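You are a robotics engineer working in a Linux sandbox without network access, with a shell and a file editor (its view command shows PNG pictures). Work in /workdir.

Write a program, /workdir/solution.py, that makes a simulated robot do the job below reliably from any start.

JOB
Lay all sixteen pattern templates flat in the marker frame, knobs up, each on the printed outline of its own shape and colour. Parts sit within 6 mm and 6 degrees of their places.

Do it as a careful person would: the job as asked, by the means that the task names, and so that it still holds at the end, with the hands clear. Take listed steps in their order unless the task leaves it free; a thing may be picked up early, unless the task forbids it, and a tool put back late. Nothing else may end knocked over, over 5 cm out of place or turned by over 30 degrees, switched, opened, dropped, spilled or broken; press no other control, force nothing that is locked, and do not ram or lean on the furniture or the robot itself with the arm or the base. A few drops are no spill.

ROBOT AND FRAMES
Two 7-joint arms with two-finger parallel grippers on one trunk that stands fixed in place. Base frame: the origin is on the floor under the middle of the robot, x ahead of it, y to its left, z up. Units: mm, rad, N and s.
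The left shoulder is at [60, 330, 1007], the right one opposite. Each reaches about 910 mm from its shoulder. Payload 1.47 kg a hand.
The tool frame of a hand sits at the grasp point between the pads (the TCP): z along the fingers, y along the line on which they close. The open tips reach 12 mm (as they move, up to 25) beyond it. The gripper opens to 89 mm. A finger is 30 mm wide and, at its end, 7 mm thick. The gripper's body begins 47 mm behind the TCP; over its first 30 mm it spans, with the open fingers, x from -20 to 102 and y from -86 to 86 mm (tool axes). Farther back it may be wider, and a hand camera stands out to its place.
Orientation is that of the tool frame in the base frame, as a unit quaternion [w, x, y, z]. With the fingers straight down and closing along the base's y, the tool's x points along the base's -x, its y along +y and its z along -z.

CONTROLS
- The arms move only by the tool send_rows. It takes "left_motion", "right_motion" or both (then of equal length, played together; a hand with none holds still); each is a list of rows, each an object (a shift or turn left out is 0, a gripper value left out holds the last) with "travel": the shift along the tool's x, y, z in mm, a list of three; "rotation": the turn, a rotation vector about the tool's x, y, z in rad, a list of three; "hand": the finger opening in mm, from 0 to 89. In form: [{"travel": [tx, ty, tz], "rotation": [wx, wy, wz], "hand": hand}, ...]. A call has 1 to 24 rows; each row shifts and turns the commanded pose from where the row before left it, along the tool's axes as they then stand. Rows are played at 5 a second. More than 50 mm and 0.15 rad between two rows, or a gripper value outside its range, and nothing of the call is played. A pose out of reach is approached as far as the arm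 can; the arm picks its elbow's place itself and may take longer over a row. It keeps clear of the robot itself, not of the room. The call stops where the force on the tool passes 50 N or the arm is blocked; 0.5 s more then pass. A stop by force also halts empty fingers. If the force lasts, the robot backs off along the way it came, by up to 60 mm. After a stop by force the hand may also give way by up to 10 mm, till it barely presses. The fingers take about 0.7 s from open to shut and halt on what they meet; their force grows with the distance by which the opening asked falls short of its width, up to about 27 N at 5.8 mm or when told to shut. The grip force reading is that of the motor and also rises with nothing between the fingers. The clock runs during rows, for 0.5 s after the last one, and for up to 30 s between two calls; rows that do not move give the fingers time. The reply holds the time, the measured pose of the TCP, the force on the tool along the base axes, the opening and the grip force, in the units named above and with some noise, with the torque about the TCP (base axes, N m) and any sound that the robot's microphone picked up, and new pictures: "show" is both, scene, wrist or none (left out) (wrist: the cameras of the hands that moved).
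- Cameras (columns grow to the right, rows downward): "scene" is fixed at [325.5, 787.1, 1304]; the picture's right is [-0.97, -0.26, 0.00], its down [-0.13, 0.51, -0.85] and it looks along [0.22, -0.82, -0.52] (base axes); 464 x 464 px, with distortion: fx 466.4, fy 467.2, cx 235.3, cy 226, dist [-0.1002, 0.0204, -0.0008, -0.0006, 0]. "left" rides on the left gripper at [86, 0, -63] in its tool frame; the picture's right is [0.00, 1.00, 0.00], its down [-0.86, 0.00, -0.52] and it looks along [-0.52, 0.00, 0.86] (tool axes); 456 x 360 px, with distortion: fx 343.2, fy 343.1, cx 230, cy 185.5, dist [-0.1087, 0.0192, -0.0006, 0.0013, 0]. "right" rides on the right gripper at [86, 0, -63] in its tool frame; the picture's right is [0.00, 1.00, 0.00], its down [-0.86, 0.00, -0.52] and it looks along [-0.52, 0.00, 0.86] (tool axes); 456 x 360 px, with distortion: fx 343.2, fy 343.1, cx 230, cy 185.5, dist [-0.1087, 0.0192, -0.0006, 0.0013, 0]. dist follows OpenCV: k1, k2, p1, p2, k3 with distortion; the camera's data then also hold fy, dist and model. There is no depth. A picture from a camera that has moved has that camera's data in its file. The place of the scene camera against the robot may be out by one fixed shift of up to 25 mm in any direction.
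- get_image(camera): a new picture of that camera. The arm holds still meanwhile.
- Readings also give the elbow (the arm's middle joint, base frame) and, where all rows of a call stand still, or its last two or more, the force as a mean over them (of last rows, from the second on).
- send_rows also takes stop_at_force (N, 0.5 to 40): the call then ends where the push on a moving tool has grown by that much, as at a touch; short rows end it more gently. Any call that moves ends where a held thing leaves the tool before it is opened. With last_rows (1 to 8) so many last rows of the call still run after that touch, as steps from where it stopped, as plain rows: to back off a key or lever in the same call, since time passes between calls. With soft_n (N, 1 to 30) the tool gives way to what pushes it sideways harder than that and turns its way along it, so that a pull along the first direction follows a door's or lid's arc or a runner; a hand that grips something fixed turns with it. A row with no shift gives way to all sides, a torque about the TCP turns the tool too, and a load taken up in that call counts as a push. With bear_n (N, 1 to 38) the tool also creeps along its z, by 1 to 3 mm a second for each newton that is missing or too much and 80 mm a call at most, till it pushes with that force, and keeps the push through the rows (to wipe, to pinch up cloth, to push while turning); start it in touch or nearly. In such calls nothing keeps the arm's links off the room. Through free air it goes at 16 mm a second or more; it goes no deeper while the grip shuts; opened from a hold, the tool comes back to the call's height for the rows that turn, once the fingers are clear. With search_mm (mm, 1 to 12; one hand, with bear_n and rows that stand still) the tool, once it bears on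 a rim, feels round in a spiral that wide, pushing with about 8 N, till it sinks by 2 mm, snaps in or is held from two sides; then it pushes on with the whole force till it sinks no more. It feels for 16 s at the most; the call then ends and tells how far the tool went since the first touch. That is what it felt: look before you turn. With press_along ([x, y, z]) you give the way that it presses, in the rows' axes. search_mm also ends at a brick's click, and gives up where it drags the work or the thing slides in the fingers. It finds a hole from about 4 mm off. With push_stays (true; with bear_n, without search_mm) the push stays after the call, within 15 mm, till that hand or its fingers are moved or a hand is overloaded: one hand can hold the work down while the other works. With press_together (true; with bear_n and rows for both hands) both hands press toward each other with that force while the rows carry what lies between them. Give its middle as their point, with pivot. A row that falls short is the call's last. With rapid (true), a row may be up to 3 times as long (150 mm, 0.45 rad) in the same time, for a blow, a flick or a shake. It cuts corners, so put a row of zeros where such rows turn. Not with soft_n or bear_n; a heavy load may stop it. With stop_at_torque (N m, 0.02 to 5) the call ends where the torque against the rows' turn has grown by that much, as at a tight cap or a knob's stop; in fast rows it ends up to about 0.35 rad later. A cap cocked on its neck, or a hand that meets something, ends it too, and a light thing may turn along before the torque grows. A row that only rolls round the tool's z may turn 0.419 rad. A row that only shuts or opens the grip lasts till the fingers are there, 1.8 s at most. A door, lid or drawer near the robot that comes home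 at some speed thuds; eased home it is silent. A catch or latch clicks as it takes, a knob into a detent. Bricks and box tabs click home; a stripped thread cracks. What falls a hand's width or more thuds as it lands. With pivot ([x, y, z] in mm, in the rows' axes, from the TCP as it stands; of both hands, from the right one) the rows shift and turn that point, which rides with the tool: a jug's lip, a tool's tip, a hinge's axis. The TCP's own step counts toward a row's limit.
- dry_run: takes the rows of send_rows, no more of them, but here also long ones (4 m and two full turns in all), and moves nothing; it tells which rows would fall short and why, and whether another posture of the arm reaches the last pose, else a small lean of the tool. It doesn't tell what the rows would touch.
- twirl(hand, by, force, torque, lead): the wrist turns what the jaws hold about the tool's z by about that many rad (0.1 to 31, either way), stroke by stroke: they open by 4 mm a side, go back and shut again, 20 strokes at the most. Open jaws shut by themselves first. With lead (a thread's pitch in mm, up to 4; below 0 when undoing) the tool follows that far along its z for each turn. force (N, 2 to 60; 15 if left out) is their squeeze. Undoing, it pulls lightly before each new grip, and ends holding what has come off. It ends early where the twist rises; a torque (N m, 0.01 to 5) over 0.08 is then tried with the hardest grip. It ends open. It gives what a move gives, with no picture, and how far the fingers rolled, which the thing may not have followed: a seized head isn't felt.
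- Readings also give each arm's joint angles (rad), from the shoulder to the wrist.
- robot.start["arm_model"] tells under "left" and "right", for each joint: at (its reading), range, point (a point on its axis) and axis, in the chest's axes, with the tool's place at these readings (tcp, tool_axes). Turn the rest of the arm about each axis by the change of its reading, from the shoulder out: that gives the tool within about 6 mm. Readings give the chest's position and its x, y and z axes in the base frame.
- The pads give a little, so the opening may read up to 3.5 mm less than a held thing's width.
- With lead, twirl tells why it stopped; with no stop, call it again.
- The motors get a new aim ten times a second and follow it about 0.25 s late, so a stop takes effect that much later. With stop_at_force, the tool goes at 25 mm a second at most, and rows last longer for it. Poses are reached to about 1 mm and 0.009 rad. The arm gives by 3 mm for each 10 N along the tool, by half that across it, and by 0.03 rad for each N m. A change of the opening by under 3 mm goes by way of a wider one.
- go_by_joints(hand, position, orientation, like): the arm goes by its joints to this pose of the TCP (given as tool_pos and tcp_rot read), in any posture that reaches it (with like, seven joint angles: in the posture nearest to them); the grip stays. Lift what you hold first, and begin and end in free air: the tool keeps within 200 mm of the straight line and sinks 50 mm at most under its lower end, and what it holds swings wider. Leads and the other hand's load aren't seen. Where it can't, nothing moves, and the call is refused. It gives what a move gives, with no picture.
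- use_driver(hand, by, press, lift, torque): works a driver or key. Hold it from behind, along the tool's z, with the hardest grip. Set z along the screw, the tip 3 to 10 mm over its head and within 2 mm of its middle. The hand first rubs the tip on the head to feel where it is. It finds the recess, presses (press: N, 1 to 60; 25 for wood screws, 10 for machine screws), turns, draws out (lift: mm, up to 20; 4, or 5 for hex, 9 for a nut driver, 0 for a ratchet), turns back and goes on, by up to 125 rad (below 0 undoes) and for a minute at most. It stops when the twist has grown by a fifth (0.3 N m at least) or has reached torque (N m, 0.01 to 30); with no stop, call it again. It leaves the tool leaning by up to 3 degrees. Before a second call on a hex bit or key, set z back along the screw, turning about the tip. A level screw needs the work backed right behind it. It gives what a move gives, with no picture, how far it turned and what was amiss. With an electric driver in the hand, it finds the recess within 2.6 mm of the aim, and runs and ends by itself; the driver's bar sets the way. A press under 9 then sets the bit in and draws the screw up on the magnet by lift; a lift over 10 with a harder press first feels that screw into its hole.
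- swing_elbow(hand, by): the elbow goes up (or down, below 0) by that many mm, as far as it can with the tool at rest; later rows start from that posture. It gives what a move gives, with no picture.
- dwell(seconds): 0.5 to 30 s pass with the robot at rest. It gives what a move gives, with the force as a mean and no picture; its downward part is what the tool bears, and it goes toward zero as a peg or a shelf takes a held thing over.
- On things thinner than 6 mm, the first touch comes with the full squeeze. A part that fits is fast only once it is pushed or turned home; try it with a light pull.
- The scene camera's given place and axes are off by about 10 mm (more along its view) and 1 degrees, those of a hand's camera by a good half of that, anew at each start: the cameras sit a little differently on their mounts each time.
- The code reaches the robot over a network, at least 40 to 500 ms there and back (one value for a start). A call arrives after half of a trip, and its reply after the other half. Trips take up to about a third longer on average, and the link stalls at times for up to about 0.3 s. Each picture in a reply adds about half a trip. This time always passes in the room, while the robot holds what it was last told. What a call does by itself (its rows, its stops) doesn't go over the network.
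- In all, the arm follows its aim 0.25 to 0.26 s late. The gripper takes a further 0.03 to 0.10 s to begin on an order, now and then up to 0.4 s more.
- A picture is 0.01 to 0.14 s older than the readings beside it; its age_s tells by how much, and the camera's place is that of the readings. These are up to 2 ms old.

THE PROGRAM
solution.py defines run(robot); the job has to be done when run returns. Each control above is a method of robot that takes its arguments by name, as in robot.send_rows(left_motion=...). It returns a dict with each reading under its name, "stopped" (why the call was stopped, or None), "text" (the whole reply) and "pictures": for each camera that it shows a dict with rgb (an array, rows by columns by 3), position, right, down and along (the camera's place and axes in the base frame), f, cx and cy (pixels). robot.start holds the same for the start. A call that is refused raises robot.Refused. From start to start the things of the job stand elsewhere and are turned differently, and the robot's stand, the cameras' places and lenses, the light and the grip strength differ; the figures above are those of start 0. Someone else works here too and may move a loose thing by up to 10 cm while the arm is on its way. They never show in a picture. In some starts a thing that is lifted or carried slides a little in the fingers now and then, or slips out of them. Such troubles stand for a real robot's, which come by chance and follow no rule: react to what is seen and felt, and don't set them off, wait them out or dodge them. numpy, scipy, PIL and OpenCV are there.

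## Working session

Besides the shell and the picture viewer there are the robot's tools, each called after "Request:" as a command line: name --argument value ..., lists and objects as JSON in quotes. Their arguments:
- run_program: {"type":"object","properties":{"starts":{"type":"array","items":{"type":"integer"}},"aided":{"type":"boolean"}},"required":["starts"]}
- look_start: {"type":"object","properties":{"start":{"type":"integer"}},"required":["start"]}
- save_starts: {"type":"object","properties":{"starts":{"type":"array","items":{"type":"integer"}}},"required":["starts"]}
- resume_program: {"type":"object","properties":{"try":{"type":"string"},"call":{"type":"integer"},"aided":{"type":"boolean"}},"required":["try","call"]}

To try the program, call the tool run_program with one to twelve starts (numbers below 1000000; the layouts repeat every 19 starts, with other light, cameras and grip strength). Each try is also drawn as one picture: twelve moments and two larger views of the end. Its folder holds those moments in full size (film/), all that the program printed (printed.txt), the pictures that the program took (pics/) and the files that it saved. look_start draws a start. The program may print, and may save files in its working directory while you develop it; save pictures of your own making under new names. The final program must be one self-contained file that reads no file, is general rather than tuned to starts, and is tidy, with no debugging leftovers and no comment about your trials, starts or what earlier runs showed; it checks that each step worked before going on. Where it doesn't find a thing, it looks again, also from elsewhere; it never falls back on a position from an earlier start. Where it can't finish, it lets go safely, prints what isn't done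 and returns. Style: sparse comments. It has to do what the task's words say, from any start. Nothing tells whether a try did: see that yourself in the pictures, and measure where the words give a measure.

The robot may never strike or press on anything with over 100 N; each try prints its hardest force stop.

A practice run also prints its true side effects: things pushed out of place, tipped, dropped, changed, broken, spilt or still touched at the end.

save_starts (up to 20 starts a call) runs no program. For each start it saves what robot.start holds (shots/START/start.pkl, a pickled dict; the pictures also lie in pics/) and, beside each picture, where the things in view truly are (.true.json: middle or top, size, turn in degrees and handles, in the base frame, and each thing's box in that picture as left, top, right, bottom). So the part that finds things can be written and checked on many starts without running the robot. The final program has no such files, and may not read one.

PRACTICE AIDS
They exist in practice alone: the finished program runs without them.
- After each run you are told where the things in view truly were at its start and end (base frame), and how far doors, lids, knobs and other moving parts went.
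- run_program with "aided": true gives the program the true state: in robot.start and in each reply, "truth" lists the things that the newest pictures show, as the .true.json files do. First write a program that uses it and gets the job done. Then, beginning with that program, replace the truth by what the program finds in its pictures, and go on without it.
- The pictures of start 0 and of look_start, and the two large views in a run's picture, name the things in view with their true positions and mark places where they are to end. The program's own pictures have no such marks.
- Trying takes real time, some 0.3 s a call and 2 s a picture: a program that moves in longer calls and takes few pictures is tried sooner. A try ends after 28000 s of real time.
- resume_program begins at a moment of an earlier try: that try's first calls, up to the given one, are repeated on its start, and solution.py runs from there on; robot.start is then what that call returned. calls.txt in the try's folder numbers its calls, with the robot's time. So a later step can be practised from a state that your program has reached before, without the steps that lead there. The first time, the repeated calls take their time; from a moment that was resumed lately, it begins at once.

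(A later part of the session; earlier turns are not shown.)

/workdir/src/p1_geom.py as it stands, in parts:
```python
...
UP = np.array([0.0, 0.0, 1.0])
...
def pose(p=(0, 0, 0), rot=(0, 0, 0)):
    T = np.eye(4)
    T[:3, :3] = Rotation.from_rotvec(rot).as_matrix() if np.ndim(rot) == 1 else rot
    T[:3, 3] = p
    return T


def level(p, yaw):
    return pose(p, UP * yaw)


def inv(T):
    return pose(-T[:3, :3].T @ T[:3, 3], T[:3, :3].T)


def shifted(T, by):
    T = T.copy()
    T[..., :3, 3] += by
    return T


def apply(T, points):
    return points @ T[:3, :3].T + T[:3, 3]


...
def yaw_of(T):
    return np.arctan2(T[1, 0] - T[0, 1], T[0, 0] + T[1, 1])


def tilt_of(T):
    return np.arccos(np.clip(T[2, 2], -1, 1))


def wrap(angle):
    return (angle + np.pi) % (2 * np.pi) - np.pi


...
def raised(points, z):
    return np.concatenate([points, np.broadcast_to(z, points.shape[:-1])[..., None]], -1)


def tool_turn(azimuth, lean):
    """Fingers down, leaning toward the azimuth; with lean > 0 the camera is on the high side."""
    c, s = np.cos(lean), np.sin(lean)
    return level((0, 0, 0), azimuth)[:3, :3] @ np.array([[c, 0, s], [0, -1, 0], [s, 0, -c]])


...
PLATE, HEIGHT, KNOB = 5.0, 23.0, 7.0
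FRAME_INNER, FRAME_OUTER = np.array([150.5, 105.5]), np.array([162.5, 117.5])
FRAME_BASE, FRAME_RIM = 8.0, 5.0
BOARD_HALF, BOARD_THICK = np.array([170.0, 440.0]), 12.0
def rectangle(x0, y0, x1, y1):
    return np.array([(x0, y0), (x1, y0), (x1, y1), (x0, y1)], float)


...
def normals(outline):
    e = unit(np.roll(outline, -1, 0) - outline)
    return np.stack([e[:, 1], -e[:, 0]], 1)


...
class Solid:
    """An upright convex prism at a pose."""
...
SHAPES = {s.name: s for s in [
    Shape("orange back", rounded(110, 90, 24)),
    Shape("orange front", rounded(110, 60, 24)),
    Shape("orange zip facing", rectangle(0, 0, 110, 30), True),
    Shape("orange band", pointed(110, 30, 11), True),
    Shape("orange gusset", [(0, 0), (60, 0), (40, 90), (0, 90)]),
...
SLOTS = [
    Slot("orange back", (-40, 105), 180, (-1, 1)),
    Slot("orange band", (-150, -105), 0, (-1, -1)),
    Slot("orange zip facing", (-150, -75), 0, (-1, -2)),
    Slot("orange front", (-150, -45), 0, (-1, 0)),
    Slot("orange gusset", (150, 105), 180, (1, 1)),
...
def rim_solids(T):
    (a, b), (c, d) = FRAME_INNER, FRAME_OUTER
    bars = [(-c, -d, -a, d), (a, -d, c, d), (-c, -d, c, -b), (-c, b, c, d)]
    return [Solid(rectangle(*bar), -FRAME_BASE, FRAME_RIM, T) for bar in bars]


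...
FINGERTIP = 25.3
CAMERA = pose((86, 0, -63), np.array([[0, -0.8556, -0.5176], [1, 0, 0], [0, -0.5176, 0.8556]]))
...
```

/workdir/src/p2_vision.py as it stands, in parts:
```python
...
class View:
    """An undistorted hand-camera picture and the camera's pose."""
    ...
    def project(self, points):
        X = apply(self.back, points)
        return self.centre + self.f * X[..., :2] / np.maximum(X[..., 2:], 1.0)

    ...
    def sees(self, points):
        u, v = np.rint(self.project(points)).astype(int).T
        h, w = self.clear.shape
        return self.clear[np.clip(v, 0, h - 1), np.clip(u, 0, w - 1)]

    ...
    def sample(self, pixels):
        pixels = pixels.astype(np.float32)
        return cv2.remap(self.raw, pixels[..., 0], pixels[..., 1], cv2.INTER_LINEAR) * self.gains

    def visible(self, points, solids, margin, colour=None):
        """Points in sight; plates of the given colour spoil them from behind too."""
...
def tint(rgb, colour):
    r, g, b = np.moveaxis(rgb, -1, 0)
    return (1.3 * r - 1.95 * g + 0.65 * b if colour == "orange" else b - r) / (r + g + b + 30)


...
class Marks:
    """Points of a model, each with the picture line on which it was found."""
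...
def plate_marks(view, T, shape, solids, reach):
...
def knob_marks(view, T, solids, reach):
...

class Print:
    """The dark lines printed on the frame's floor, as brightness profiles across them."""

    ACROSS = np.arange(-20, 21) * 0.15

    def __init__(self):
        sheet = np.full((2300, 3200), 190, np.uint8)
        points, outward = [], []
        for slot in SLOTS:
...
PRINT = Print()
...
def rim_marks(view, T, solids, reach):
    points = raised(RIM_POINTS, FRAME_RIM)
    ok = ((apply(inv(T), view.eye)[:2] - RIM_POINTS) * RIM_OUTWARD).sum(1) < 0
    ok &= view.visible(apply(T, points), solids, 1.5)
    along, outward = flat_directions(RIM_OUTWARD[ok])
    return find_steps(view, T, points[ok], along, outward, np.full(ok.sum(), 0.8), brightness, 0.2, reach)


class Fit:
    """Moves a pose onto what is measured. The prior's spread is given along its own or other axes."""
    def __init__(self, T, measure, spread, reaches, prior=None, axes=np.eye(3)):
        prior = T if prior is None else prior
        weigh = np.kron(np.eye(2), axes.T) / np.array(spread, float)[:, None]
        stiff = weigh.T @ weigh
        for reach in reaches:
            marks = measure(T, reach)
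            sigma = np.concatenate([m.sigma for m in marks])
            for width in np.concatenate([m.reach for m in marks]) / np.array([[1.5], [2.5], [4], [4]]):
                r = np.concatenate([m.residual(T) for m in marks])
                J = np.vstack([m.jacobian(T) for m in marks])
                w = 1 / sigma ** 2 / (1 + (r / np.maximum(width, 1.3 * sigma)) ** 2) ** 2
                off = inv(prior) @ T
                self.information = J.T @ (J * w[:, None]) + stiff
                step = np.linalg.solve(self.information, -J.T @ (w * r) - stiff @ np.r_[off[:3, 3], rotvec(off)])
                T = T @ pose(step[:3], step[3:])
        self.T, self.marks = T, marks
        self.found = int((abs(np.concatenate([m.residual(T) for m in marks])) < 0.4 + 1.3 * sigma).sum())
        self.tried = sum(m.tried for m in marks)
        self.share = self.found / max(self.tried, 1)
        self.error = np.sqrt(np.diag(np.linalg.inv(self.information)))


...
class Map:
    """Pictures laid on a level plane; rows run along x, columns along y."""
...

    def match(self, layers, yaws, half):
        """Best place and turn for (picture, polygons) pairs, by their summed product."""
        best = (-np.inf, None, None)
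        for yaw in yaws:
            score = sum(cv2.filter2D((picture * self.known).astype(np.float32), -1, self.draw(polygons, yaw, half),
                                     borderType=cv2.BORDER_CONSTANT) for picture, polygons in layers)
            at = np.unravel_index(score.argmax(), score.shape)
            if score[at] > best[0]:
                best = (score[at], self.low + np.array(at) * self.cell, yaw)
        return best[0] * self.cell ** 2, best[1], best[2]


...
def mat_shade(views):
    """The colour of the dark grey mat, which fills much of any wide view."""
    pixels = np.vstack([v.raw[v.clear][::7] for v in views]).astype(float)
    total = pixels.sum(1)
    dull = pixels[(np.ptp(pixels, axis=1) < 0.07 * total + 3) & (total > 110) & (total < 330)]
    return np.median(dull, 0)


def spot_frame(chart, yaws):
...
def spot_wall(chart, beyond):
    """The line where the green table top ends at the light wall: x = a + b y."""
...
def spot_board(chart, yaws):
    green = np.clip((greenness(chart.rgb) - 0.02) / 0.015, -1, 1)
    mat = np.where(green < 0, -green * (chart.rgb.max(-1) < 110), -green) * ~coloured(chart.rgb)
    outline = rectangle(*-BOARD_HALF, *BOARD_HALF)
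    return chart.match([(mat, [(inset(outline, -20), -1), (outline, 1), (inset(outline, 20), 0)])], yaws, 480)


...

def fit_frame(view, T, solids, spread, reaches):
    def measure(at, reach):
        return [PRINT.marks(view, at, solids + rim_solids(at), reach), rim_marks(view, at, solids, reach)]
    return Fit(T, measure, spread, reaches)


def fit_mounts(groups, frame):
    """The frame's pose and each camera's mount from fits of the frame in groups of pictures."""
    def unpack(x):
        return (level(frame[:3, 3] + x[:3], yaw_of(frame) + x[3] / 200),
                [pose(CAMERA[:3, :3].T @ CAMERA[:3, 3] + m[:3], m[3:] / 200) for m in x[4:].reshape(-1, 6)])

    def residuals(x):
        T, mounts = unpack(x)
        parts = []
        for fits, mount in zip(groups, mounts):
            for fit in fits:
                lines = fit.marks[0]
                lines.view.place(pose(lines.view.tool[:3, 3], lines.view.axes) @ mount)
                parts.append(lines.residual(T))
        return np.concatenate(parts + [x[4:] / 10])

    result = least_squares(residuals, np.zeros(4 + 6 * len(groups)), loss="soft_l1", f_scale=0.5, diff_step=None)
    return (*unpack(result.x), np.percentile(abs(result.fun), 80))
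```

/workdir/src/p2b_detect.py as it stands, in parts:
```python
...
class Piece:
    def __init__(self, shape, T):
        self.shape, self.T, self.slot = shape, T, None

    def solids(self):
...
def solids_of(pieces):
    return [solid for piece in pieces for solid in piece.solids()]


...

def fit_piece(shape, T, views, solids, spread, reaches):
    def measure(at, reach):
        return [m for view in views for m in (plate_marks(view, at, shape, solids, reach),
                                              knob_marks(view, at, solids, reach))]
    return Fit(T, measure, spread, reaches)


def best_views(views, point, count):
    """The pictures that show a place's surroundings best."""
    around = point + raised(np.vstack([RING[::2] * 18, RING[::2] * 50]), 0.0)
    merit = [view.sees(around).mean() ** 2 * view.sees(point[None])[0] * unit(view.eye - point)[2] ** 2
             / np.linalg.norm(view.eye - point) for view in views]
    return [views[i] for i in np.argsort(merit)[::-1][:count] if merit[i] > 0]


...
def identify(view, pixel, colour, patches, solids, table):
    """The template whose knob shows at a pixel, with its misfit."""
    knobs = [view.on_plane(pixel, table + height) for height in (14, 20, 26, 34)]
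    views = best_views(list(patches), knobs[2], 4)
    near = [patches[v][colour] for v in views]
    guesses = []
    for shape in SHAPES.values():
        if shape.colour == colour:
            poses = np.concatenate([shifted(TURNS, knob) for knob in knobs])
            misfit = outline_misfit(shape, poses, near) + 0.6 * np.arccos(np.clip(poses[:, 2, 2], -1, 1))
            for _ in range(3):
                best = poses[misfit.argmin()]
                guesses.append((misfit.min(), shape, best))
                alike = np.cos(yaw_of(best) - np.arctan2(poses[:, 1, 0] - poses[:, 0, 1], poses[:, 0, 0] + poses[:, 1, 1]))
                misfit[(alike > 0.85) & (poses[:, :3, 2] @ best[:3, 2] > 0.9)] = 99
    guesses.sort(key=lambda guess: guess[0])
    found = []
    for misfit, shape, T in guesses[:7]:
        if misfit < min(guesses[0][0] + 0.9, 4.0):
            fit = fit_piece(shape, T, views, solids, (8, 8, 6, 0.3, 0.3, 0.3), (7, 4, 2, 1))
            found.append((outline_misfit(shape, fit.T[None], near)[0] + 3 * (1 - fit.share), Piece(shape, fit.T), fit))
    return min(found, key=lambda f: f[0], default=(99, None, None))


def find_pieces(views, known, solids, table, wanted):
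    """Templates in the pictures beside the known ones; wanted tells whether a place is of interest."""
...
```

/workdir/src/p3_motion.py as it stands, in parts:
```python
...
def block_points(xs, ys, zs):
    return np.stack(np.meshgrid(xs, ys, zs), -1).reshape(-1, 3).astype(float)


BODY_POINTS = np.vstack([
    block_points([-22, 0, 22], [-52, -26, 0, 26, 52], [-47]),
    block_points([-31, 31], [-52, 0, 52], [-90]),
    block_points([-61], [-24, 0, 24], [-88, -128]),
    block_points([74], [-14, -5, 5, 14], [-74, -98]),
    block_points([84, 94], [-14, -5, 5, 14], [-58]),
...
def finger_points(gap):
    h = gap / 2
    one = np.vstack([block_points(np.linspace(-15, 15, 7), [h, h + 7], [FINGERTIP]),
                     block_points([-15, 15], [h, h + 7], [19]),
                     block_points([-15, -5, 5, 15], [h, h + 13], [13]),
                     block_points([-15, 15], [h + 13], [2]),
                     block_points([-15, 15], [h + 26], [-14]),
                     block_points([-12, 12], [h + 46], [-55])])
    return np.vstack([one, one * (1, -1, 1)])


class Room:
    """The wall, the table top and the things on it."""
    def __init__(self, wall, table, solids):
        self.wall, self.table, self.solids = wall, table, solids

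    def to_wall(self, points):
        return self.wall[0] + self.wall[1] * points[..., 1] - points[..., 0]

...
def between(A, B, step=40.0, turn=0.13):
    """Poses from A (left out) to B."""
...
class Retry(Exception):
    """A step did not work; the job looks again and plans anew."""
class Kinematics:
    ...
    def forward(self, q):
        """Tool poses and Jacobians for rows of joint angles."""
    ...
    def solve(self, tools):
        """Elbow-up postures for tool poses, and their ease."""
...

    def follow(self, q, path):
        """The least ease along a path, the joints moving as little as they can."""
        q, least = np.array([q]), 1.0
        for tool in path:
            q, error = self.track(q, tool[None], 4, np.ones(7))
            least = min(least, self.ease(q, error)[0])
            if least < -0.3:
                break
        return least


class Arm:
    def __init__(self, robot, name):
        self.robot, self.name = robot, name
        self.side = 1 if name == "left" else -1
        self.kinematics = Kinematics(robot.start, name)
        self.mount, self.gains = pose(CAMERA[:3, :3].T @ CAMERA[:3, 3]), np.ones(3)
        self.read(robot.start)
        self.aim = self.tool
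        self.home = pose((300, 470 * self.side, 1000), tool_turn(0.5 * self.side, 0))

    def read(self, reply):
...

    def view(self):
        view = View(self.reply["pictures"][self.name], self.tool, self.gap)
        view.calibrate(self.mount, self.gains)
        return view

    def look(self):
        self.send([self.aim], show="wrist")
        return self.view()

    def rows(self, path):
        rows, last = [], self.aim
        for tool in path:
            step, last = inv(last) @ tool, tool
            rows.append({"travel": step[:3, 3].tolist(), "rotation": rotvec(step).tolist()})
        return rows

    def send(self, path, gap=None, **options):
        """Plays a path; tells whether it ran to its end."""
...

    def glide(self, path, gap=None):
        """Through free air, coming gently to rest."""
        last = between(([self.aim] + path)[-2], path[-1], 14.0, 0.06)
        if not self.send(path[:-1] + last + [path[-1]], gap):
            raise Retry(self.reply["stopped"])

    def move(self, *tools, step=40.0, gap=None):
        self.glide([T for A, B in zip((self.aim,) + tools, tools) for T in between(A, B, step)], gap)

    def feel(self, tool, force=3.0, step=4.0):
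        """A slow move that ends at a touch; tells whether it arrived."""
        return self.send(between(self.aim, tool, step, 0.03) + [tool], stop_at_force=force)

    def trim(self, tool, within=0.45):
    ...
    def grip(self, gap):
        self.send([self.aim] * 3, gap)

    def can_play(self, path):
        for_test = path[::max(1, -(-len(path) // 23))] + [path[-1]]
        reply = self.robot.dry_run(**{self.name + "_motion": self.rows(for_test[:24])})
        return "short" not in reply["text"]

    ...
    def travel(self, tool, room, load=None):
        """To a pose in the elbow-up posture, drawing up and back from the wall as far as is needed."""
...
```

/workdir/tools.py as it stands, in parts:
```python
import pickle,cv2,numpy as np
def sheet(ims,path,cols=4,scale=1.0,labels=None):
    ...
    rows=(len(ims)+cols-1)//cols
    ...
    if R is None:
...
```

```bash
cd /workdir; python - <<'E'
s=open('src/p3_motion.py').read()
def rep(a,b):
    global s
    assert s.count(a)==1,a
    s=s.replace(a,b)
rep("block_points([-15, -5, 5, 15], [h, h + 13], [13]),","block_points(np.linspace(-15, 15, 7), [h, h + 13], [13]),")
rep("block_points([-15, 15], [h + 13], [2]),","block_points([-15, -5, 5, 15], [h + 13], [2]),")
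a=s.index("\n    def follow(");b=s.index("\n\nclass Arm")
s=s[:a]+s[b:]
rep('''    def view(self):
        view = View(self.reply["pictures"][self.name], self.tool, self.gap)
''','''    def holds(self):
        return 10.5 < self.gap < 17

    def view(self):
        view = View(self.reply["pictures"][self.name], self.tool, self.gap)
        view.arm = self
''')
rep('''    def glide(self, path, gap=None):
        """Through free air, coming gently to rest."""
        last = between(([self.aim] + path)[-2], path[-1], 14.0, 0.06)
        if not self.send(path[:-1] + last + [path[-1]], gap):
            raise Retry(self.reply["stopped"])

    def move(self, *tools, step=40.0, gap=None):
        self.glide([T for A, B in zip((self.aim,) + tools, tools) for T in between(A, B, step)], gap)
''','''    def move(self, *tools, gap=None, **options):
        """Through free air, coming gently to rest."""
        path = [self.aim] + [T for A, B in zip((self.aim,) + tools, tools) for T in between(A, B)]
        if not self.send(path[1:-1] + between(path[-2], path[-1], 14.0, 0.06) + [path[-1]], gap, **options):
            raise Retry(self.reply["stopped"])
''')
rep('''        return self.send(between(self.aim, tool, step, 0.03) + [tool], stop_at_force=force)
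''','''        return self.send(between(self.aim, tool, step, 0.008 * step) + [tool], stop_at_force=force)
''')
rep('''        for_test = path[::max(1, -(-len(path) // 23))] + [path[-1]]
        reply = self.robot.dry_run(**{self.name + "_motion": self.rows(for_test[:24])})
''','''        picked = np.unique(np.rint(np.linspace(0, len(path) - 1, 24)).astype(int))
        reply = self.robot.dry_run(**{self.name + "_motion": self.rows([path[i] for i in picked])})
''')
s=s.rstrip()+'''

    def carry(self, tool, room, load, then):
        """Takes a load low over everything to a pose, from which a further one must be in reach."""
        points = np.vstack([BODY_POINTS, finger_points(self.gap), load])
        q = self.kinematics.solve(tool)[0][0]
        shift = tool[:3, 3] - self.aim[:3, 3]
        t = np.linspace(0, 1, 2 + int(max(np.linalg.norm(shift) / 35, abs(q - self.q).max() / 0.09)))[:, None]
        path = self.kinematics.forward(self.q + (q - self.q) * t)[0]
        path[0], path[-1] = self.aim, tool
        path[:, :3, 3] = self.aim[:3, 3] + shift * t
        P = points @ path[:, :3, :3].transpose(0, 2, 1) + path[:, None, :3, 3]
        path[:, 0, 3] -= np.maximum(0, 20 - room.to_wall(P).min(1))
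        path[:, 2, 3] += np.maximum(0, room.top + 9 - P[..., 2].min(1))
        if self.can_play([*path, tool, then]):
            self.move(*path, tool)
        else:
            self.travel(tool, room, load)
'''
rep('''        self.wall, self.table, self.solids = wall, table, solids
''','''        self.wall, self.table, self.solids = wall, table, solids
        self.top = max([table] + [solid.high[2] for solid in solids])
''')
open('src/p3_motion.py','w').write(s)

s=open('src/p2b_detect.py').read()
rep('''    def __init__(self, shape, T):
        self.shape, self.T, self.slot = shape, T, None
''','''    """A template, the pictures that show it where it is now, and the slot it is seated in."""

    def __init__(self, shape, T, views=()):
        self.shape, self.T, self.views = shape, T, list(views)
        self.slot, self.failures = None, 0
''')
rep("Piece(shape, fit.T), fit))","Piece(shape, fit.T, views), fit))")
rep('''def fit_piece(shape, T, views, solids, spread, reaches):''','''def fit_piece(shape, T, views, solids, spread, reaches, **options):''')
rep("    return Fit(T, measure, spread, reaches)\n","    return Fit(T, measure, spread, reaches, **options)\n")
open('src/p2b_detect.py','w').write(s)

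s=open('src/p2_vision.py').read()
a=s.index("def fit_frame(");b=s.index("def fit_mounts")
s=s[:a]+'''def fit_frame(views, T, solids, spread, reaches, laid=()):
    """Fits the printed lines, the rim and the templates laid in it, given as (shape, pose in the frame)."""
    def measure(at, reach):
        own = [shape.solids(at @ place) for shape, place in laid]
        hiding = solids + rim_solids(at)
        marks = [PRINT.marks(view, at, hiding + sum(own, []), reach) for view in views]
        marks += [rim_marks(view, at, solids + sum(own, []), reach) for view in views]
        for i, (shape, place) in enumerate(laid):
            others = hiding + sum(own[:i] + own[i + 1:], [])
            for view in views:
                for m in piece_marks(view, at @ place, shape, others, reach):
                    m.points, m.sigma = apply(place, m.points), 2 * m.sigma
                    marks.append(m)
        return marks
    return Fit(T, measure, spread, reaches)


'''+s[b:]
rep('''class Print:''','''def piece_marks(view, T, shape, solids, reach):
    if not view.sees(apply(T, raised(shape.rim, PLATE))).any():
        return [Marks(view), Marks(view)]
    solids = [s for s in solids if (s.low[:2] < T[:2, 3] + 130).all() and (s.high[:2] > T[:2, 3] - 130).all()]
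    return [plate_marks(view, T, shape, solids, reach), knob_marks(view, T, solids, reach)]


class Print:''')
rep('''        self.found = int((abs(np.concatenate([m.residual(T) for m in marks])) < 0.4 + 1.3 * sigma).sum())
        self.tried = sum(m.tried for m in marks)
        self.share = self.found / max(self.tried, 1)
        self.error = np.sqrt(np.diag(np.linalg.inv(self.information)))
''','''        self.found, self.tried = self.count(marks)
        self.share = self.found / max(self.tried, 1)
        self.error = np.sqrt(np.diag(np.linalg.inv(self.information)))

    def count(self, marks):
        return (sum(int((abs(m.residual(self.T)) < 0.4 + 1.3 * m.sigma).sum()) for m in marks),
                sum(m.tried for m in marks))

    def share_in(self, view):
        found, tried = self.count([m for m in self.marks if m.view is view])
        return found / (tried + 1)
''')
rep('''    def match(self, layers, yaws, half):
        """Best place and turn for (picture, polygons) pairs, by their summed product."""''','''    def match(self, layers, yaws, half):
        """Best score, place and turn for (picture, polygons) pairs, by their summed product."""''')
open('src/p2_vision.py','w').write(s)
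s=open('src/p2b_detect.py').read()
rep('''        return [m for view in views for m in (plate_marks(view, at, shape, solids, reach),
                                              knob_marks(view, at, solids, reach))]
''','''        return [m for view in views for m in piece_marks(view, at, shape, solids, reach)]
''')
open('src/p2b_detect.py','w').write(s)
E
cat > src/p4_survey.py <<'E'


# ---------------------------------------------------------------- what is where

OPEN, LOOSE = 28.0, 21.0
FLAT = (1.0, 1.0, 0.01, 1e-4, 1e-4, 0.03)
FROM_ABOVE = [(0, 35), (0, 42), (0, 25), (40, 33), (-40, 33), (75, 31), (-75, 31), (0, 50), (150, 5), (0, 10)]
FROM_LEFT = [(80, 10), (120, 10), (60, 25), (50, 40), (25, 50)]
FROM_RIGHT = [(-azimuth, lean) for azimuth, lean in FROM_LEFT]
FROM_BEHIND = [(150, -12), (-150, -12), (150, -20), (-150, -20), (0, 55)]
FROM_AHEAD = [(150, 25), (-150, 25), (120, 25), (-120, 25), (0, 12), (90, 35), (-90, 35), (0, 48)]


class GiveUp(Exception):
    pass


def aimed(target, distance, azimuth, lean):
    """The tool pose whose camera looks at a point from that far."""
    R = tool_turn(np.radians(azimuth), np.radians(lean))
    return pose(target - R @ (CAMERA[:3, 2] * distance + CAMERA[:3, 3]), R)


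def within(T, half, points):
    return (abs(apply(inv(T), points)[..., :2]) < half).all(-1)


class Bench:
    """What is known of the table, and the looks that keep it up to date."""

    def __init__(self, robot):
        self.arms = [Arm(robot, "left"), Arm(robot, "right")]
        self.active = None
        self.wall = (max(arm.tool[0, 3] for arm in self.arms) + 180, 0.0)
        self.floor = robot.start["chest position"][2] - 250
        self.frame = self.board = None
        self.pieces = []

    @property
    def table(self):
        return self.floor - FRAME_BASE - BOARD_THICK

    def laid(self):
        return [piece for piece in self.pieces if piece.slot]

    def solids(self, *without):
        return solids_of(p for p in self.pieces if p not in without) + rim_solids(self.frame)

    def room(self, without=None):
        solids = []
        if self.frame is not None:
            solids = self.solids(without) + [Solid(rectangle(*-FRAME_OUTER, *FRAME_OUTER), -FRAME_BASE, 0, self.frame)]
        if self.board is not None:
            solids.append(Solid(rectangle(*-BOARD_HALF, *BOARD_HALF), -BOARD_THICK, 0, self.board))
        return Room(self.wall, self.table, solids)

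    def use(self, arm):
        """Only one arm at a time is over the table."""
        for other in self.arms:
            if other is not arm and np.linalg.norm(other.aim[:3, 3] - other.home[:3, 3]) > 30:
                other.travel(other.home, self.room())
        self.active = arm

    def take(self, arm, tool):
        self.use(arm)
        arm.travel(tool, self.room())
        return arm.look()

    def look_at(self, arm, target, distance, ways):
        """A picture, if there is one to be had, from the first (azimuth, lean) way that the arm can take."""
        toward = target - arm.kinematics.shoulder
        bearing = np.degrees(np.arctan2(toward[1], toward[0]))
        tools = np.array([aimed(target, distance, bearing + azimuth, lean) for azimuth, lean in ways])
        good = (arm.kinematics.solve(tools)[1] > -0.05) & (self.room().slack(tools, OPEN) > 20)
        good &= (tools[:, 1, 3] * arm.side > -330) & (tools[:, 0, 3] > 230)
        for tool in tools[good][:2]:
            try:
                return [self.take(arm, tool)]
            except Retry as trouble:
                log("no view:", trouble)
        return []

    def look_round(self, point, distance=320):
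        arm = self.arms[int(point[1] < 0)]
        target = np.array([min(point[0], self.wall[0] - 60), point[1], self.floor])
        return [v for ways in (FROM_ABOVE, FROM_LEFT, FROM_RIGHT) for v in self.look_at(arm, target, distance, ways)]

    def look_at_frame(self):
        views = []
        for arm in sorted(self.arms, key=lambda arm: arm is not self.active):
            target = self.frame[:3, 3] + (0, 45 * arm.side, 0)
            for ways in (FROM_ABOVE, FROM_LEFT if arm.side > 0 else FROM_RIGHT, FROM_BEHIND):
                views += self.look_at(arm, target, 290, ways)
        return views

    def sweep(self, shift=0.0):
        views = []
        for arm in sorted(self.arms, key=lambda arm: arm is not self.active):
            for row, back in enumerate((120, 270, 410)):
                for side in (90, 270, 450)[::-1 if row == 1 else 1]:
                    middle = (self.frame if self.board is None else self.board)[1, 3]
                    target = np.array([self.wall[0] - back + shift / 2, middle + (side + shift) * arm.side, self.floor])
                    views += self.look_at(arm, target, 340, FROM_ABOVE)
        return views

    def first_look(self):
        """Finds the wall and the frame roughly, from where the hands can safely be."""
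        views = []
        for arm in self.arms:
            views.append(arm.look())
            arm.grip(OPEN)
        for x, y, lean in ((450, 150, 60), (470, 260, 66), (430, 100, 45)):
            for arm in self.arms[::-1]:
                tool = pose((x, y * arm.side - 30, self.floor + 280), tool_turn(0.25 * arm.side, np.radians(lean)))
                views.append(self.take(arm, tool))
                arm.gains = 72 / mat_shade([view for view in views if view.arm is arm])
            for view in views:
                view.calibrate(view.arm.mount, view.arm.gains)
            (score, p, yaw), z = max((spot_frame(Map(views, z, 5), np.radians(np.arange(0, 360, 4))), z)
                                     for z in self.floor + np.arange(-40, 41, 20))
            if score > 55000:
                self.floor, self.frame = z, level((*p, z), yaw)
                if self.find_wall(views):
                    return views
        raise GiveUp("the marker frame or the wall behind it was not found")

    def find_wall(self, views):
        score, edge, slope = spot_wall(Map(views, self.table, 1.5), self.frame[0, 3] + 110)
        if score > 8:
            self.wall = (edge + 6, slope)
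        return score > 8

    def calibrate(self):
        """Measures how both cameras sit on their hands, with the frame's print as the target."""
        for _ in range(3):
            views, groups = self.first_look(), []
            for arm in self.arms:
                target = self.frame[:3, 3] + (0, 30 * arm.side, 0)
                taken = [view for ways in (FROM_ABOVE, FROM_LEFT, FROM_RIGHT, FROM_BEHIND, FROM_AHEAD)
                         for view in self.look_at(arm, target, 250, ways)]
                fits = [fit_frame([view], self.frame, [], (20, 20, 15, 0.03, 0.03, 0.1), (12, 7, 3.5, 1.5))
                        for view in taken]
                groups.append([fit for fit in fits if fit.share > 0.6 and fit.found > 150])
                views += taken
            if min(map(len, groups)) < 3:
                continue
            frame, mounts, residual = fit_mounts(groups, self.frame)
            log("calibration", frame[:3, 3], residual, list(map(len, groups)))
            if residual < 0.5:
                self.frame, self.floor = frame, frame[2, 3]
                for arm, mount in zip(self.arms, mounts):
                    arm.mount = mount
                for view in views:
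                    view.calibrate(view.arm.mount, view.arm.gains)
                return views
        raise GiveUp("the hand cameras could not be calibrated on the frame")

    def survey(self):
        views = self.calibrate() + self.sweep()
        self.find_wall(views)
        score, p, yaw = spot_board(Map(views, self.floor - FRAME_BASE, 2), np.radians(np.arange(-8, 8.1, 0.5)))
        if score < 20000:
            raise GiveUp("the board under the frame was not found")
        self.board = level((*p, self.floor - FRAME_BASE), yaw)
        self.update(views)

    def shift_frame(self, frame):
        frame = level((*frame[:2, 3], self.floor), yaw_of(frame))
        for piece in self.laid():
            piece.T = frame @ inv(self.frame) @ piece.T
        self.frame = frame

    def track_frame(self, views, extra=(), spread=(2, 2, 0.01, 1e-4, 1e-4, 0.01), reaches=(3.5, 1.5, 0.8)):
        """Follows the frame; tells whether the pictures show it about where it was."""
        laid = [(piece.shape, inv(self.frame) @ piece.T) for piece in self.laid()]
        loose = solids_of(piece for piece in self.pieces if not piece.slot)
        fit = fit_frame(views, self.frame, loose + list(extra), spread, reaches, laid)
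        log("   frame", fit.found, fit.tried, (fit.T - self.frame)[:2, 3], np.degrees(wrap(yaw_of(fit.T) - yaw_of(self.frame))))
        if fit.share > 0.55 and fit.found >= 15:
            self.shift_frame(fit.T)
        return fit.share > 0.55 or fit.tried < 15

    def find_frame(self):
        for distance in (380, 430):
            views = self.look_round(self.frame[:3, 3], distance)
            score, p, yaw = spot_frame(Map(views, self.floor, 3), np.radians(np.arange(0, 360, 3)))
            self.shift_frame(level((*p, self.floor), yaw))
            if self.track_frame(views, (), (15, 15, 0.01, 1e-4, 1e-4, 0.1), (10, 6, 3, 1.5)):
                return views
        raise Retry("the frame was not found again")

    def settle(self, piece):
        """A template that is all but level lies on the frame's floor, the board or the table."""
        p = piece.T[:3, 3]
        z = self.table + BOARD_THICK * within(self.board, BOARD_HALF, p)
        z = self.floor if within(self.frame, FRAME_INNER, p) else z
        if tilt_of(piece.T) < 0.07 and abs(p[2] - z) < 3.5:
            solids = self.solids(piece)
            free = fit_piece(piece.shape, piece.T, piece.views, solids, (1, 1, 1, 0.02, 0.02, 0.02), (1,))
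            flat = fit_piece(piece.shape, level((*p[:2], z), yaw_of(piece.T)), piece.views, solids, FLAT, (2.5, 1))
            if flat.share > free.share - 0.12:
                piece.T = flat.T

    def slot_of(self, piece):
        """The slot in which a template lies flat, if any."""
        place = inv(self.frame) @ piece.T
        if place[2, 3] < 1.3 and apply(place, raised(piece.shape.outline, 0.0))[:, 2].max() < 3.2:
            for slot in SLOTS:
                off = inv(slot.T) @ place
                if (slot.shape is piece.shape and np.linalg.norm(off[:2, 3]) < 4.8
                        and min(abs(wrap(yaw_of(off) - turn)) for turn in slot.shape.turns) < 0.075):
                    return slot
        return None

    def confirm(self, piece, views):
        """Refits a template to new pictures; False where they show that it is no longer there."""
        views = best_views(views, piece.T[:3, 3], 4)
        if not views:
            return True
        spread = (2, 2, 1.5, 0.03, 0.03, 0.03)
        fit = fit_piece(piece.shape, piece.T, views, self.solids(piece), spread, (4, 2, 1))
        if max(map(fit.share_in, views)) < 0.6:
            log("   not confirmed", piece.shape.name, fit.found, fit.tried)
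            return fit.tried < 12
        if len(views) > 1:
            piece.T, piece.views = fit.T, views
            if piece.slot:
                log("   laid", piece.shape.name, (inv(piece.slot.T) @ inv(self.frame) @ fit.T)[:3, 3], np.degrees(tilt_of(fit.T)), fit.found, fit.tried)
            piece.slot = self.slot_of(piece)
            self.settle(piece)
        return True

    def on_bench(self, point):
        return within(self.board, BOARD_HALF + (170, 230), point) and self.room().to_wall(point) > -10

    def update(self, views):
        """Checks the frame and the known templates in new pictures, and adds the other templates in them."""
        if not self.track_frame(best_views(views[::-1], self.frame[:3, 3], 3)):
            views = self.find_frame()
        for piece in list(self.pieces):
            if not self.confirm(piece, views):
                self.pieces.remove(piece)
        for slot in SLOTS:
            T = shifted(self.frame @ slot.T, self.frame[:3, :2] @ slot.pack * 0.7)
            if all(np.linalg.norm((piece.T - T)[:2, 3]) > 15 for piece in self.pieces):
                piece = Piece(slot.shape, T)
                if self.confirm(piece, views) and piece.slot and painted(piece):
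                    self.pieces.append(piece)
        for piece in find_pieces(views, self.pieces, rim_solids(self.frame), self.table, self.on_bench):
            self.pieces.append(piece)
            piece.slot = self.slot_of(piece)
            self.settle(piece)
            log("   found", piece.shape.name, piece.T[:3, 3], np.degrees(yaw_of(piece.T)), np.degrees(tilt_of(piece.T)), piece.misfit)
E
cat >> src/p2b_detect.py <<'E'


def painted(piece):
    """Whether some picture shows the template's colour all over its plate."""
    points = apply(piece.T, raised(piece.shape.points - 4 * piece.shape.outward, PLATE))
    for view in piece.views:
        seen = points[view.visible(points, piece.solids()[1:], 2.0)]
        if len(seen) > 8 and (tint(view.sample(view.project(seen)[None]), piece.shape.colour) > 0.065).mean() > 0.8:
            return True
    return False
E
cat > src/p5_job.py <<'E'


# ---------------------------------------------------------------- grips and places

AZIMUTHS = np.radians(np.arange(0, 360, 15))
LEANS = np.radians([-30, -15, 0, 10, 20, 30, 40, 50, 60])
BACK_OFF = 70.0


def grip_on_knob(azimuth, lean):
    """The tool in a template's axes: the fingers' lower corner just over the plate and close to the knob."""
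    R, tilt = tool_turn(azimuth, lean), abs(lean)
    shift = np.sign(lean) * max(0.0, 15 * np.cos(tilt) - 6.3 / np.tan(tilt + 1e-6))
    tip = np.array([shift * np.cos(azimuth), shift * np.sin(azimuth), PLATE + 2 + 15 * np.sin(tilt)])
    return pose(tip - FINGERTIP * R[:, 2], R)


GRIPS = np.array([[grip_on_knob(azimuth, lean) for lean in LEANS] for azimuth in AZIMUTHS])
LEAN_COST = np.array([3.0, 1.2, 0.15, 0.0, 0.0, 0.2, 0.7, 2.0, 4.0])


def backed(tool, by=BACK_OFF):
    return tool @ pose((0, 0, -by))


def way_in_slack(room, tools, gap):
    ways = [backed(tools, by) for by in (0, 8, 20, 40, BACK_OFF)] + [shifted(tools, UP * 20), shifted(tools, UP * 45)]
    return np.min([room.slack(way, gap) for way in ways], 0)


def gaps(outline, obstacles, shifts):
    """The least gap between a convex outline and convex obstacles, for each shift of the outline."""
    least = np.full(len(shifts), np.inf)
    for obstacle in obstacles:
        axes = np.vstack([normals(outline), -normals(obstacle)])
        apart = (obstacle @ axes.T).min(0) - (outline @ axes.T).max(0)
        least = np.minimum(least, (apart - shifts @ axes.T).max(1))
    return least


def footprint(shape, T):
    return apply(T, raised(shape.outline, 0.0))[:, :2]


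def rim_outlines(T):
    return [solid.corners[:4, :2] for solid in rim_solids(T)]


class Move:
    """A template taken with one grip to a slot (turned one of its ways) or to a resting place."""

    def __init__(self, cost, arm, piece, grip, slot=None, turn=0.0, rest=None):
        self.cost, self.arm, self.piece, self.grip = cost, arm, piece, grip
        self.slot, self.turn, self.rest = slot, turn, rest


class Planner:
    def __init__(self, bench):
        self.bench = bench
        self.random = np.random.default_rng(0)

    def costs(self, tools, room, gap):
        """For each arm and tool pose, how awkward it is to get there; infinite where it can't be done."""
        flat = tools.reshape(-1, 4, 4)
        slack = way_in_slack(room, flat, gap)
        costs = np.full((2, len(flat)), np.inf)
        for cost, arm in zip(costs, self.bench.arms):
            ok = (slack > 0) & (np.linalg.norm(flat[:, :3, 3] - arm.kinematics.shoulder, axis=1) < 930)
            ok &= flat[:, 1, 3] * arm.side > -330
            if ok.any():
                ease = np.minimum(arm.kinematics.solve(flat[ok])[1], arm.kinematics.solve(backed(flat[ok]))[1] + 0.05)
                cost[ok] = (np.where(ease > -0.1, 25 * np.maximum(0, 0.25 - ease) ** 2, np.inf)
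                            + 0.02 * np.maximum(0, 12 - slack[ok]) ** 2)
        return costs.reshape(2, *tools.shape[:-2])

    def resting_places(self, piece, near, count):
        """Level places, well apart, with the turns at which a template lies free there."""
        bench, room = self.bench, self.bench.room(piece)
        others = [footprint(p.shape, p.T) for p in bench.pieces if p is not piece] + rim_outlines(bench.frame)
        places = []
        for T, half in ((bench.board, BOARD_HALF), (bench.frame, FRAME_INNER)):
            x, y = (np.arange(-h + 30, h - 29, 15) for h in half)
            points = apply(T, block_points(x, y, [0]))
            if T is bench.board:
                points = points[~within(bench.frame, FRAME_OUTER, points)]
            free = []
            for yaw in AZIMUTHS:
                outline = footprint(piece.shape, level((0, 0, 0), yaw))
                corners = points[:, None] + raised(outline, 0.0)
                free.append((gaps(outline, others, points[:, :2]) > 9) & within(T, half + 3, corners).all(1)
                            & (room.to_wall(corners).min(1) > 25))
            places += [(p, turns) for p, turns in zip(points, np.array(free).T) if turns.any()]
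        places.sort(key=lambda place: np.linalg.norm(place[0][:2] - near) - 120 * place[1].mean())
        chosen = []
        for point, turns in places:
            if len(chosen) < count and all(np.linalg.norm(point - other) > 70 for other, _ in chosen):
                chosen.append((point, turns))
        return chosen

    def plan(self, piece, slot):
        bench, room = self.bench, self.bench.room(piece)
        taking = self.costs(piece.T @ GRIPS, room, OPEN) + LEAN_COST
        taking += self.random.uniform(0, min(piece.failures, 3) * 1.5, taking.shape)
        taking += np.array([0.3 * (arm is not bench.active) for arm in bench.arms])[:, None, None]
        laying = np.array([self.costs(bench.frame @ slot.T @ level((*slot.pack @ slot.T[:2, :2], 0), turn) @ GRIPS,
                                      room, LOOSE) for turn in slot.shape.turns])
        laying[..., (LEANS < -0.3) | (LEANS > 0.9)] = np.inf
        total = taking + laying
        turn, arm, azimuth, lean = at = np.unravel_index(total.argmin(), total.shape)
        best = Move(total[at], bench.arms[arm], piece, GRIPS[azimuth, lean], slot, slot.shape.turns[turn])
        if best.cost < 4 or not np.isfinite(taking.min()) or not np.isfinite(laying.min()):
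            return best
        laying = laying.min(0) + LEAN_COST
        near = np.array([min(piece.T[0, 3], bench.frame[0, 3]) - 60, (piece.T[1, 3] + 2 * bench.frame[1, 3]) / 3])
        for point, free in self.resting_places(piece, near, 7):
            resting = self.costs(shifted(GRIPS, point), room, OPEN)
            for k in np.flatnonzero(free):
                turned = np.roll(resting, -k, 1)
                first = taking + turned
                cost = first.min() + min((laying + turned).min(), 30 + abs(point[1]) / 50) + 3
                if cost < best.cost:
                    arm, azimuth, lean = np.unravel_index(first.argmin(), first.shape)
                    best = Move(cost, bench.arms[arm], piece, GRIPS[azimuth, lean], rest=level(point, AZIMUTHS[k]))
        return best

    def next_move(self):
        """The best move for the first open slot that has one."""
        bench = self.bench
        for slot in SLOTS:
            if all(piece.slot is not slot for piece in bench.pieces):
                pieces = [p for p in bench.pieces if p.shape is slot.shape and not p.slot and p.failures < 7]
                moves = [self.plan(piece, slot) for piece in pieces]
                move = min(moves, key=lambda move: move.cost, default=None)
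                if move and np.isfinite(move.cost):
                    return move
        return None

    def berths(self, slot):
        """In the frame: where a template goes in with most room, and where it lies packed against the others."""
        bench = self.bench
        obstacles = rim_outlines(np.eye(4)) + [footprint(p.shape, inv(bench.frame) @ p.T) for p in bench.laid()]
        filled = [piece.slot for piece in bench.laid()]
        pack = slot.pack * all(other in filled for other in SLOTS[:SLOTS.index(slot)])
        steps = np.arange(-3.6, 3.7, 0.15)
        shifts = block_points(steps, steps, [0])[:, :2]
        turns = np.radians(np.arange(-1.5, 1.6, 0.25))[:, None]
        gap = np.array([gaps(footprint(slot.shape, slot.T @ level((0, 0, 0), turn)), obstacles, shifts)
                        for turn in turns[:, 0]])
        entering = -np.minimum(gap, 2.4) + 0.04 * np.linalg.norm(shifts - pack, axis=1) + 14 * abs(turns)
        lying = 4 * np.maximum(0, -gap) + np.linalg.norm(shifts - pack, axis=1) + 70 * abs(turns)
        best = [np.unravel_index(cost.argmin(), cost.shape) for cost in (entering, lying)]
        log("   berths", shifts[best[0][1]], gap[best[0]], shifts[best[1][1]], gap[best[1]])
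        return [shifted(slot.T @ level((0, 0, 0), turns[i, 0]), (*shifts[j], 0)) for i, j in best]
E
cat > src/p0_log.py <<'E'
E
rm src/p0_log.py
cat >> dev.py <<'E'
def log(*a):
    print(*[np.round(x,2) if isinstance(x,(float,np.floating,np.ndarray)) else x for x in a])
class FakeRobot:
    def __init__(s,st): s.start=st
def bench_of(i):
    st=pickle.load(open(f'/workdir/shots/{i}/start.pkl','rb'))
    F,M=pickle.load(open(f'/workdir/cal/{i}.pkl','rb'));b,w,P=pickle.load(open(f'/workdir/cal/p{i}.pkl','rb'))
    B=Bench(FakeRobot(st));B.frame=F;B.floor=F[2,3];B.board=level((*b[1],752),b[2]);B.wall=(w[1]+6,w[2])
    B.pieces=[Piece(SHAPES[n],T) for n,T in P]
    for p in B.pieces:
        if tilt_of(p.T)<0.06: p.T=level((*p.T[:2,3],752 if within(B.board,BOARD_HALF,p.T[:3,3]) else 740),yaw_of(p.T))
    return B
E
cat > t7.py <<'E'
from dev import *
for i in map(int,sys.argv[1:]):
    B=bench_of(i);P=Planner(B);t=time.time();o=[]
    for n in range(40):
        m=P.next_move()
        if m is None: break
        B.active=m.arm
        lean=np.degrees(np.arcsin(m.grip[2,0])).round()
        o.append(f"{SLOTS.index(m.slot) if m.slot else 'S'}{m.arm.name[0]}{lean:.0f}"+(f'({m.cost:.0f})' if m.cost>3 else ''))
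        if m.slot: m.piece.T=shifted(B.frame@m.slot.T,B.frame[:3,:2]@m.slot.pack);m.piece.slot=m.slot
        else: m.piece.T=m.rest
    print(i,f'{time.time()-t:.0f}s',' '.join(o),'LEFT' if len(B.laid())<len(B.pieces) else '',[(p.shape.name,p.T[:3,3].round(),np.degrees(tilt_of(p.T)).round()) for p in B.pieces if not p.slot],flush=True)
E
export OMP_NUM_THREADS=1; (python t7.py 0 1 2 3 4 5 6 7 8 9 > a.txt &  python t7.py 10 11 12 13 14 15 16 17 18 > b.txt; wait); cat a.txt b.txt
```

```text
0 7s 0l10 1l10 2r10 3r10 4r10 5r20 6l20 7l30 8l10 Sr50(5) 9r10 10r10 11r20 12r20 13r20 14r20 Sr60(7) 15r10  []
1 5s 0l20 1l10 2r20 3r10 4r10 5r20 6l10 7r10 8l10 9l40 10r10 11r20 12r20 13r20 14r20 15l50(6)  []
2 8s 0l20 1l10 2r10 3r50(6) 4r10 5r10 6r20 7r20 8l20 Sr60(7) 9r10 10r10 11r20 12r20 13r30 14r20 Sl60(7) 15l10  []
3 6s 0l10 1l10 2r10 3l50 4l10 5l10 6l20 7r10 8r10 9l10 10r10 11l10 12l10 13l30 14r10 Sr60(7) 15r10  []
4 4s 0l10 1l10 2l10 3r10 4r10 5r20 6l10 7l10 8l10 9r50 10r10 11l40 12l20 13r20 14r10 15r20  []
5 8s 0l50 1l10 2r20 3r10 4r30 5r10 6r30 Sl10(3) 7r20 8r10 9r40 10r20 11l20 12l30 13r30 14r10 Sr30(3) 15r10  []
6 4s 0l20 1l10 2r10 3r10 4r20 5r10 6r10 7l20 8l10 9r10 10r10 12l20 13l20 14r10 15l10  []
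7 5s 0l20 1l10 2r10 3r10 4l30 5l20 6l40 7l40 8l30 9l20 10r20 11l10 12l20 13r20 14r10 15l10  []
8 6s 0l20 1l10 2r10 3r30 4r10 Sr30(3) 5r10 6r30 7l30 8l20 10r10 11r20 12r30 13r10 14r10 15l30 LEFT [('teal gusset', array([ 854., -408.,  749.]), np.float64(29.0))]
9 4s 0l10 1l50 2r10 3r10 4r20 5r20 6r20 7l10 8l10 9l20 10r10 11r20 12l10 13l20 14r10 15l10  []
10 5s 0l10 1l10 2r10 3r20 4r10 5r10 6r10 7r10 8r10 9l10 10r10 11l10 12l10 13r20 14r10 15l50  []
11 6s 0l10 1l10 2l10 3r10 4r20 5r10 6r20 7l10 8l10 9r20 10r10 11l10 Sl60(7) 12l10 13l30 14r10 15l10  []
12 5s 0l10 1l10 2r10 3r20 4r20 5r10 6l10 7l30 8l10 9r10 10r10 11l10 12l10 13l30 14r20 15l10  []
13 5s 0l10 1l10 2r10 3r10 4r10 5r10 6l20 7l20 8l10 9r10 10r10 11r10 12l10 13r50(5) 14r10 15r20  []
14 6s 0l10 1l10 2r20 3r10 4r10 5r30 6l10 7r50 8r10 9l10 10r10 11r20 12l10 13r20 14r10 Sl60(8) 15l10  []
15 4s 0l20 1l10 2l10 3r20 4r20 5r10 6r20 7r10 8l20 9r30 10r10 11r20 12r30 13r20 14r20 15l10  []
16 4s 0l10 1l10 2r10 3r50 4r10 5r20 6l20 8l10 9r10 10r10 11l20 12l30 13l20 14r10 15r50  []
17 4s 0l20 1l10 2r10 3r10 4r10 5r10 6l20 7r50 8r10 9l20 10l20 11l20 12l10 13l30 14r10 15r50  []
18 7s 0l20 1l20 2r10 3r30 4r30 Sr60(7) 5r20 6r20 7r30 8r20 9l30 10r20 11r30 12r30 13r10 14r10 Sl50(5) 15l20  []
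```

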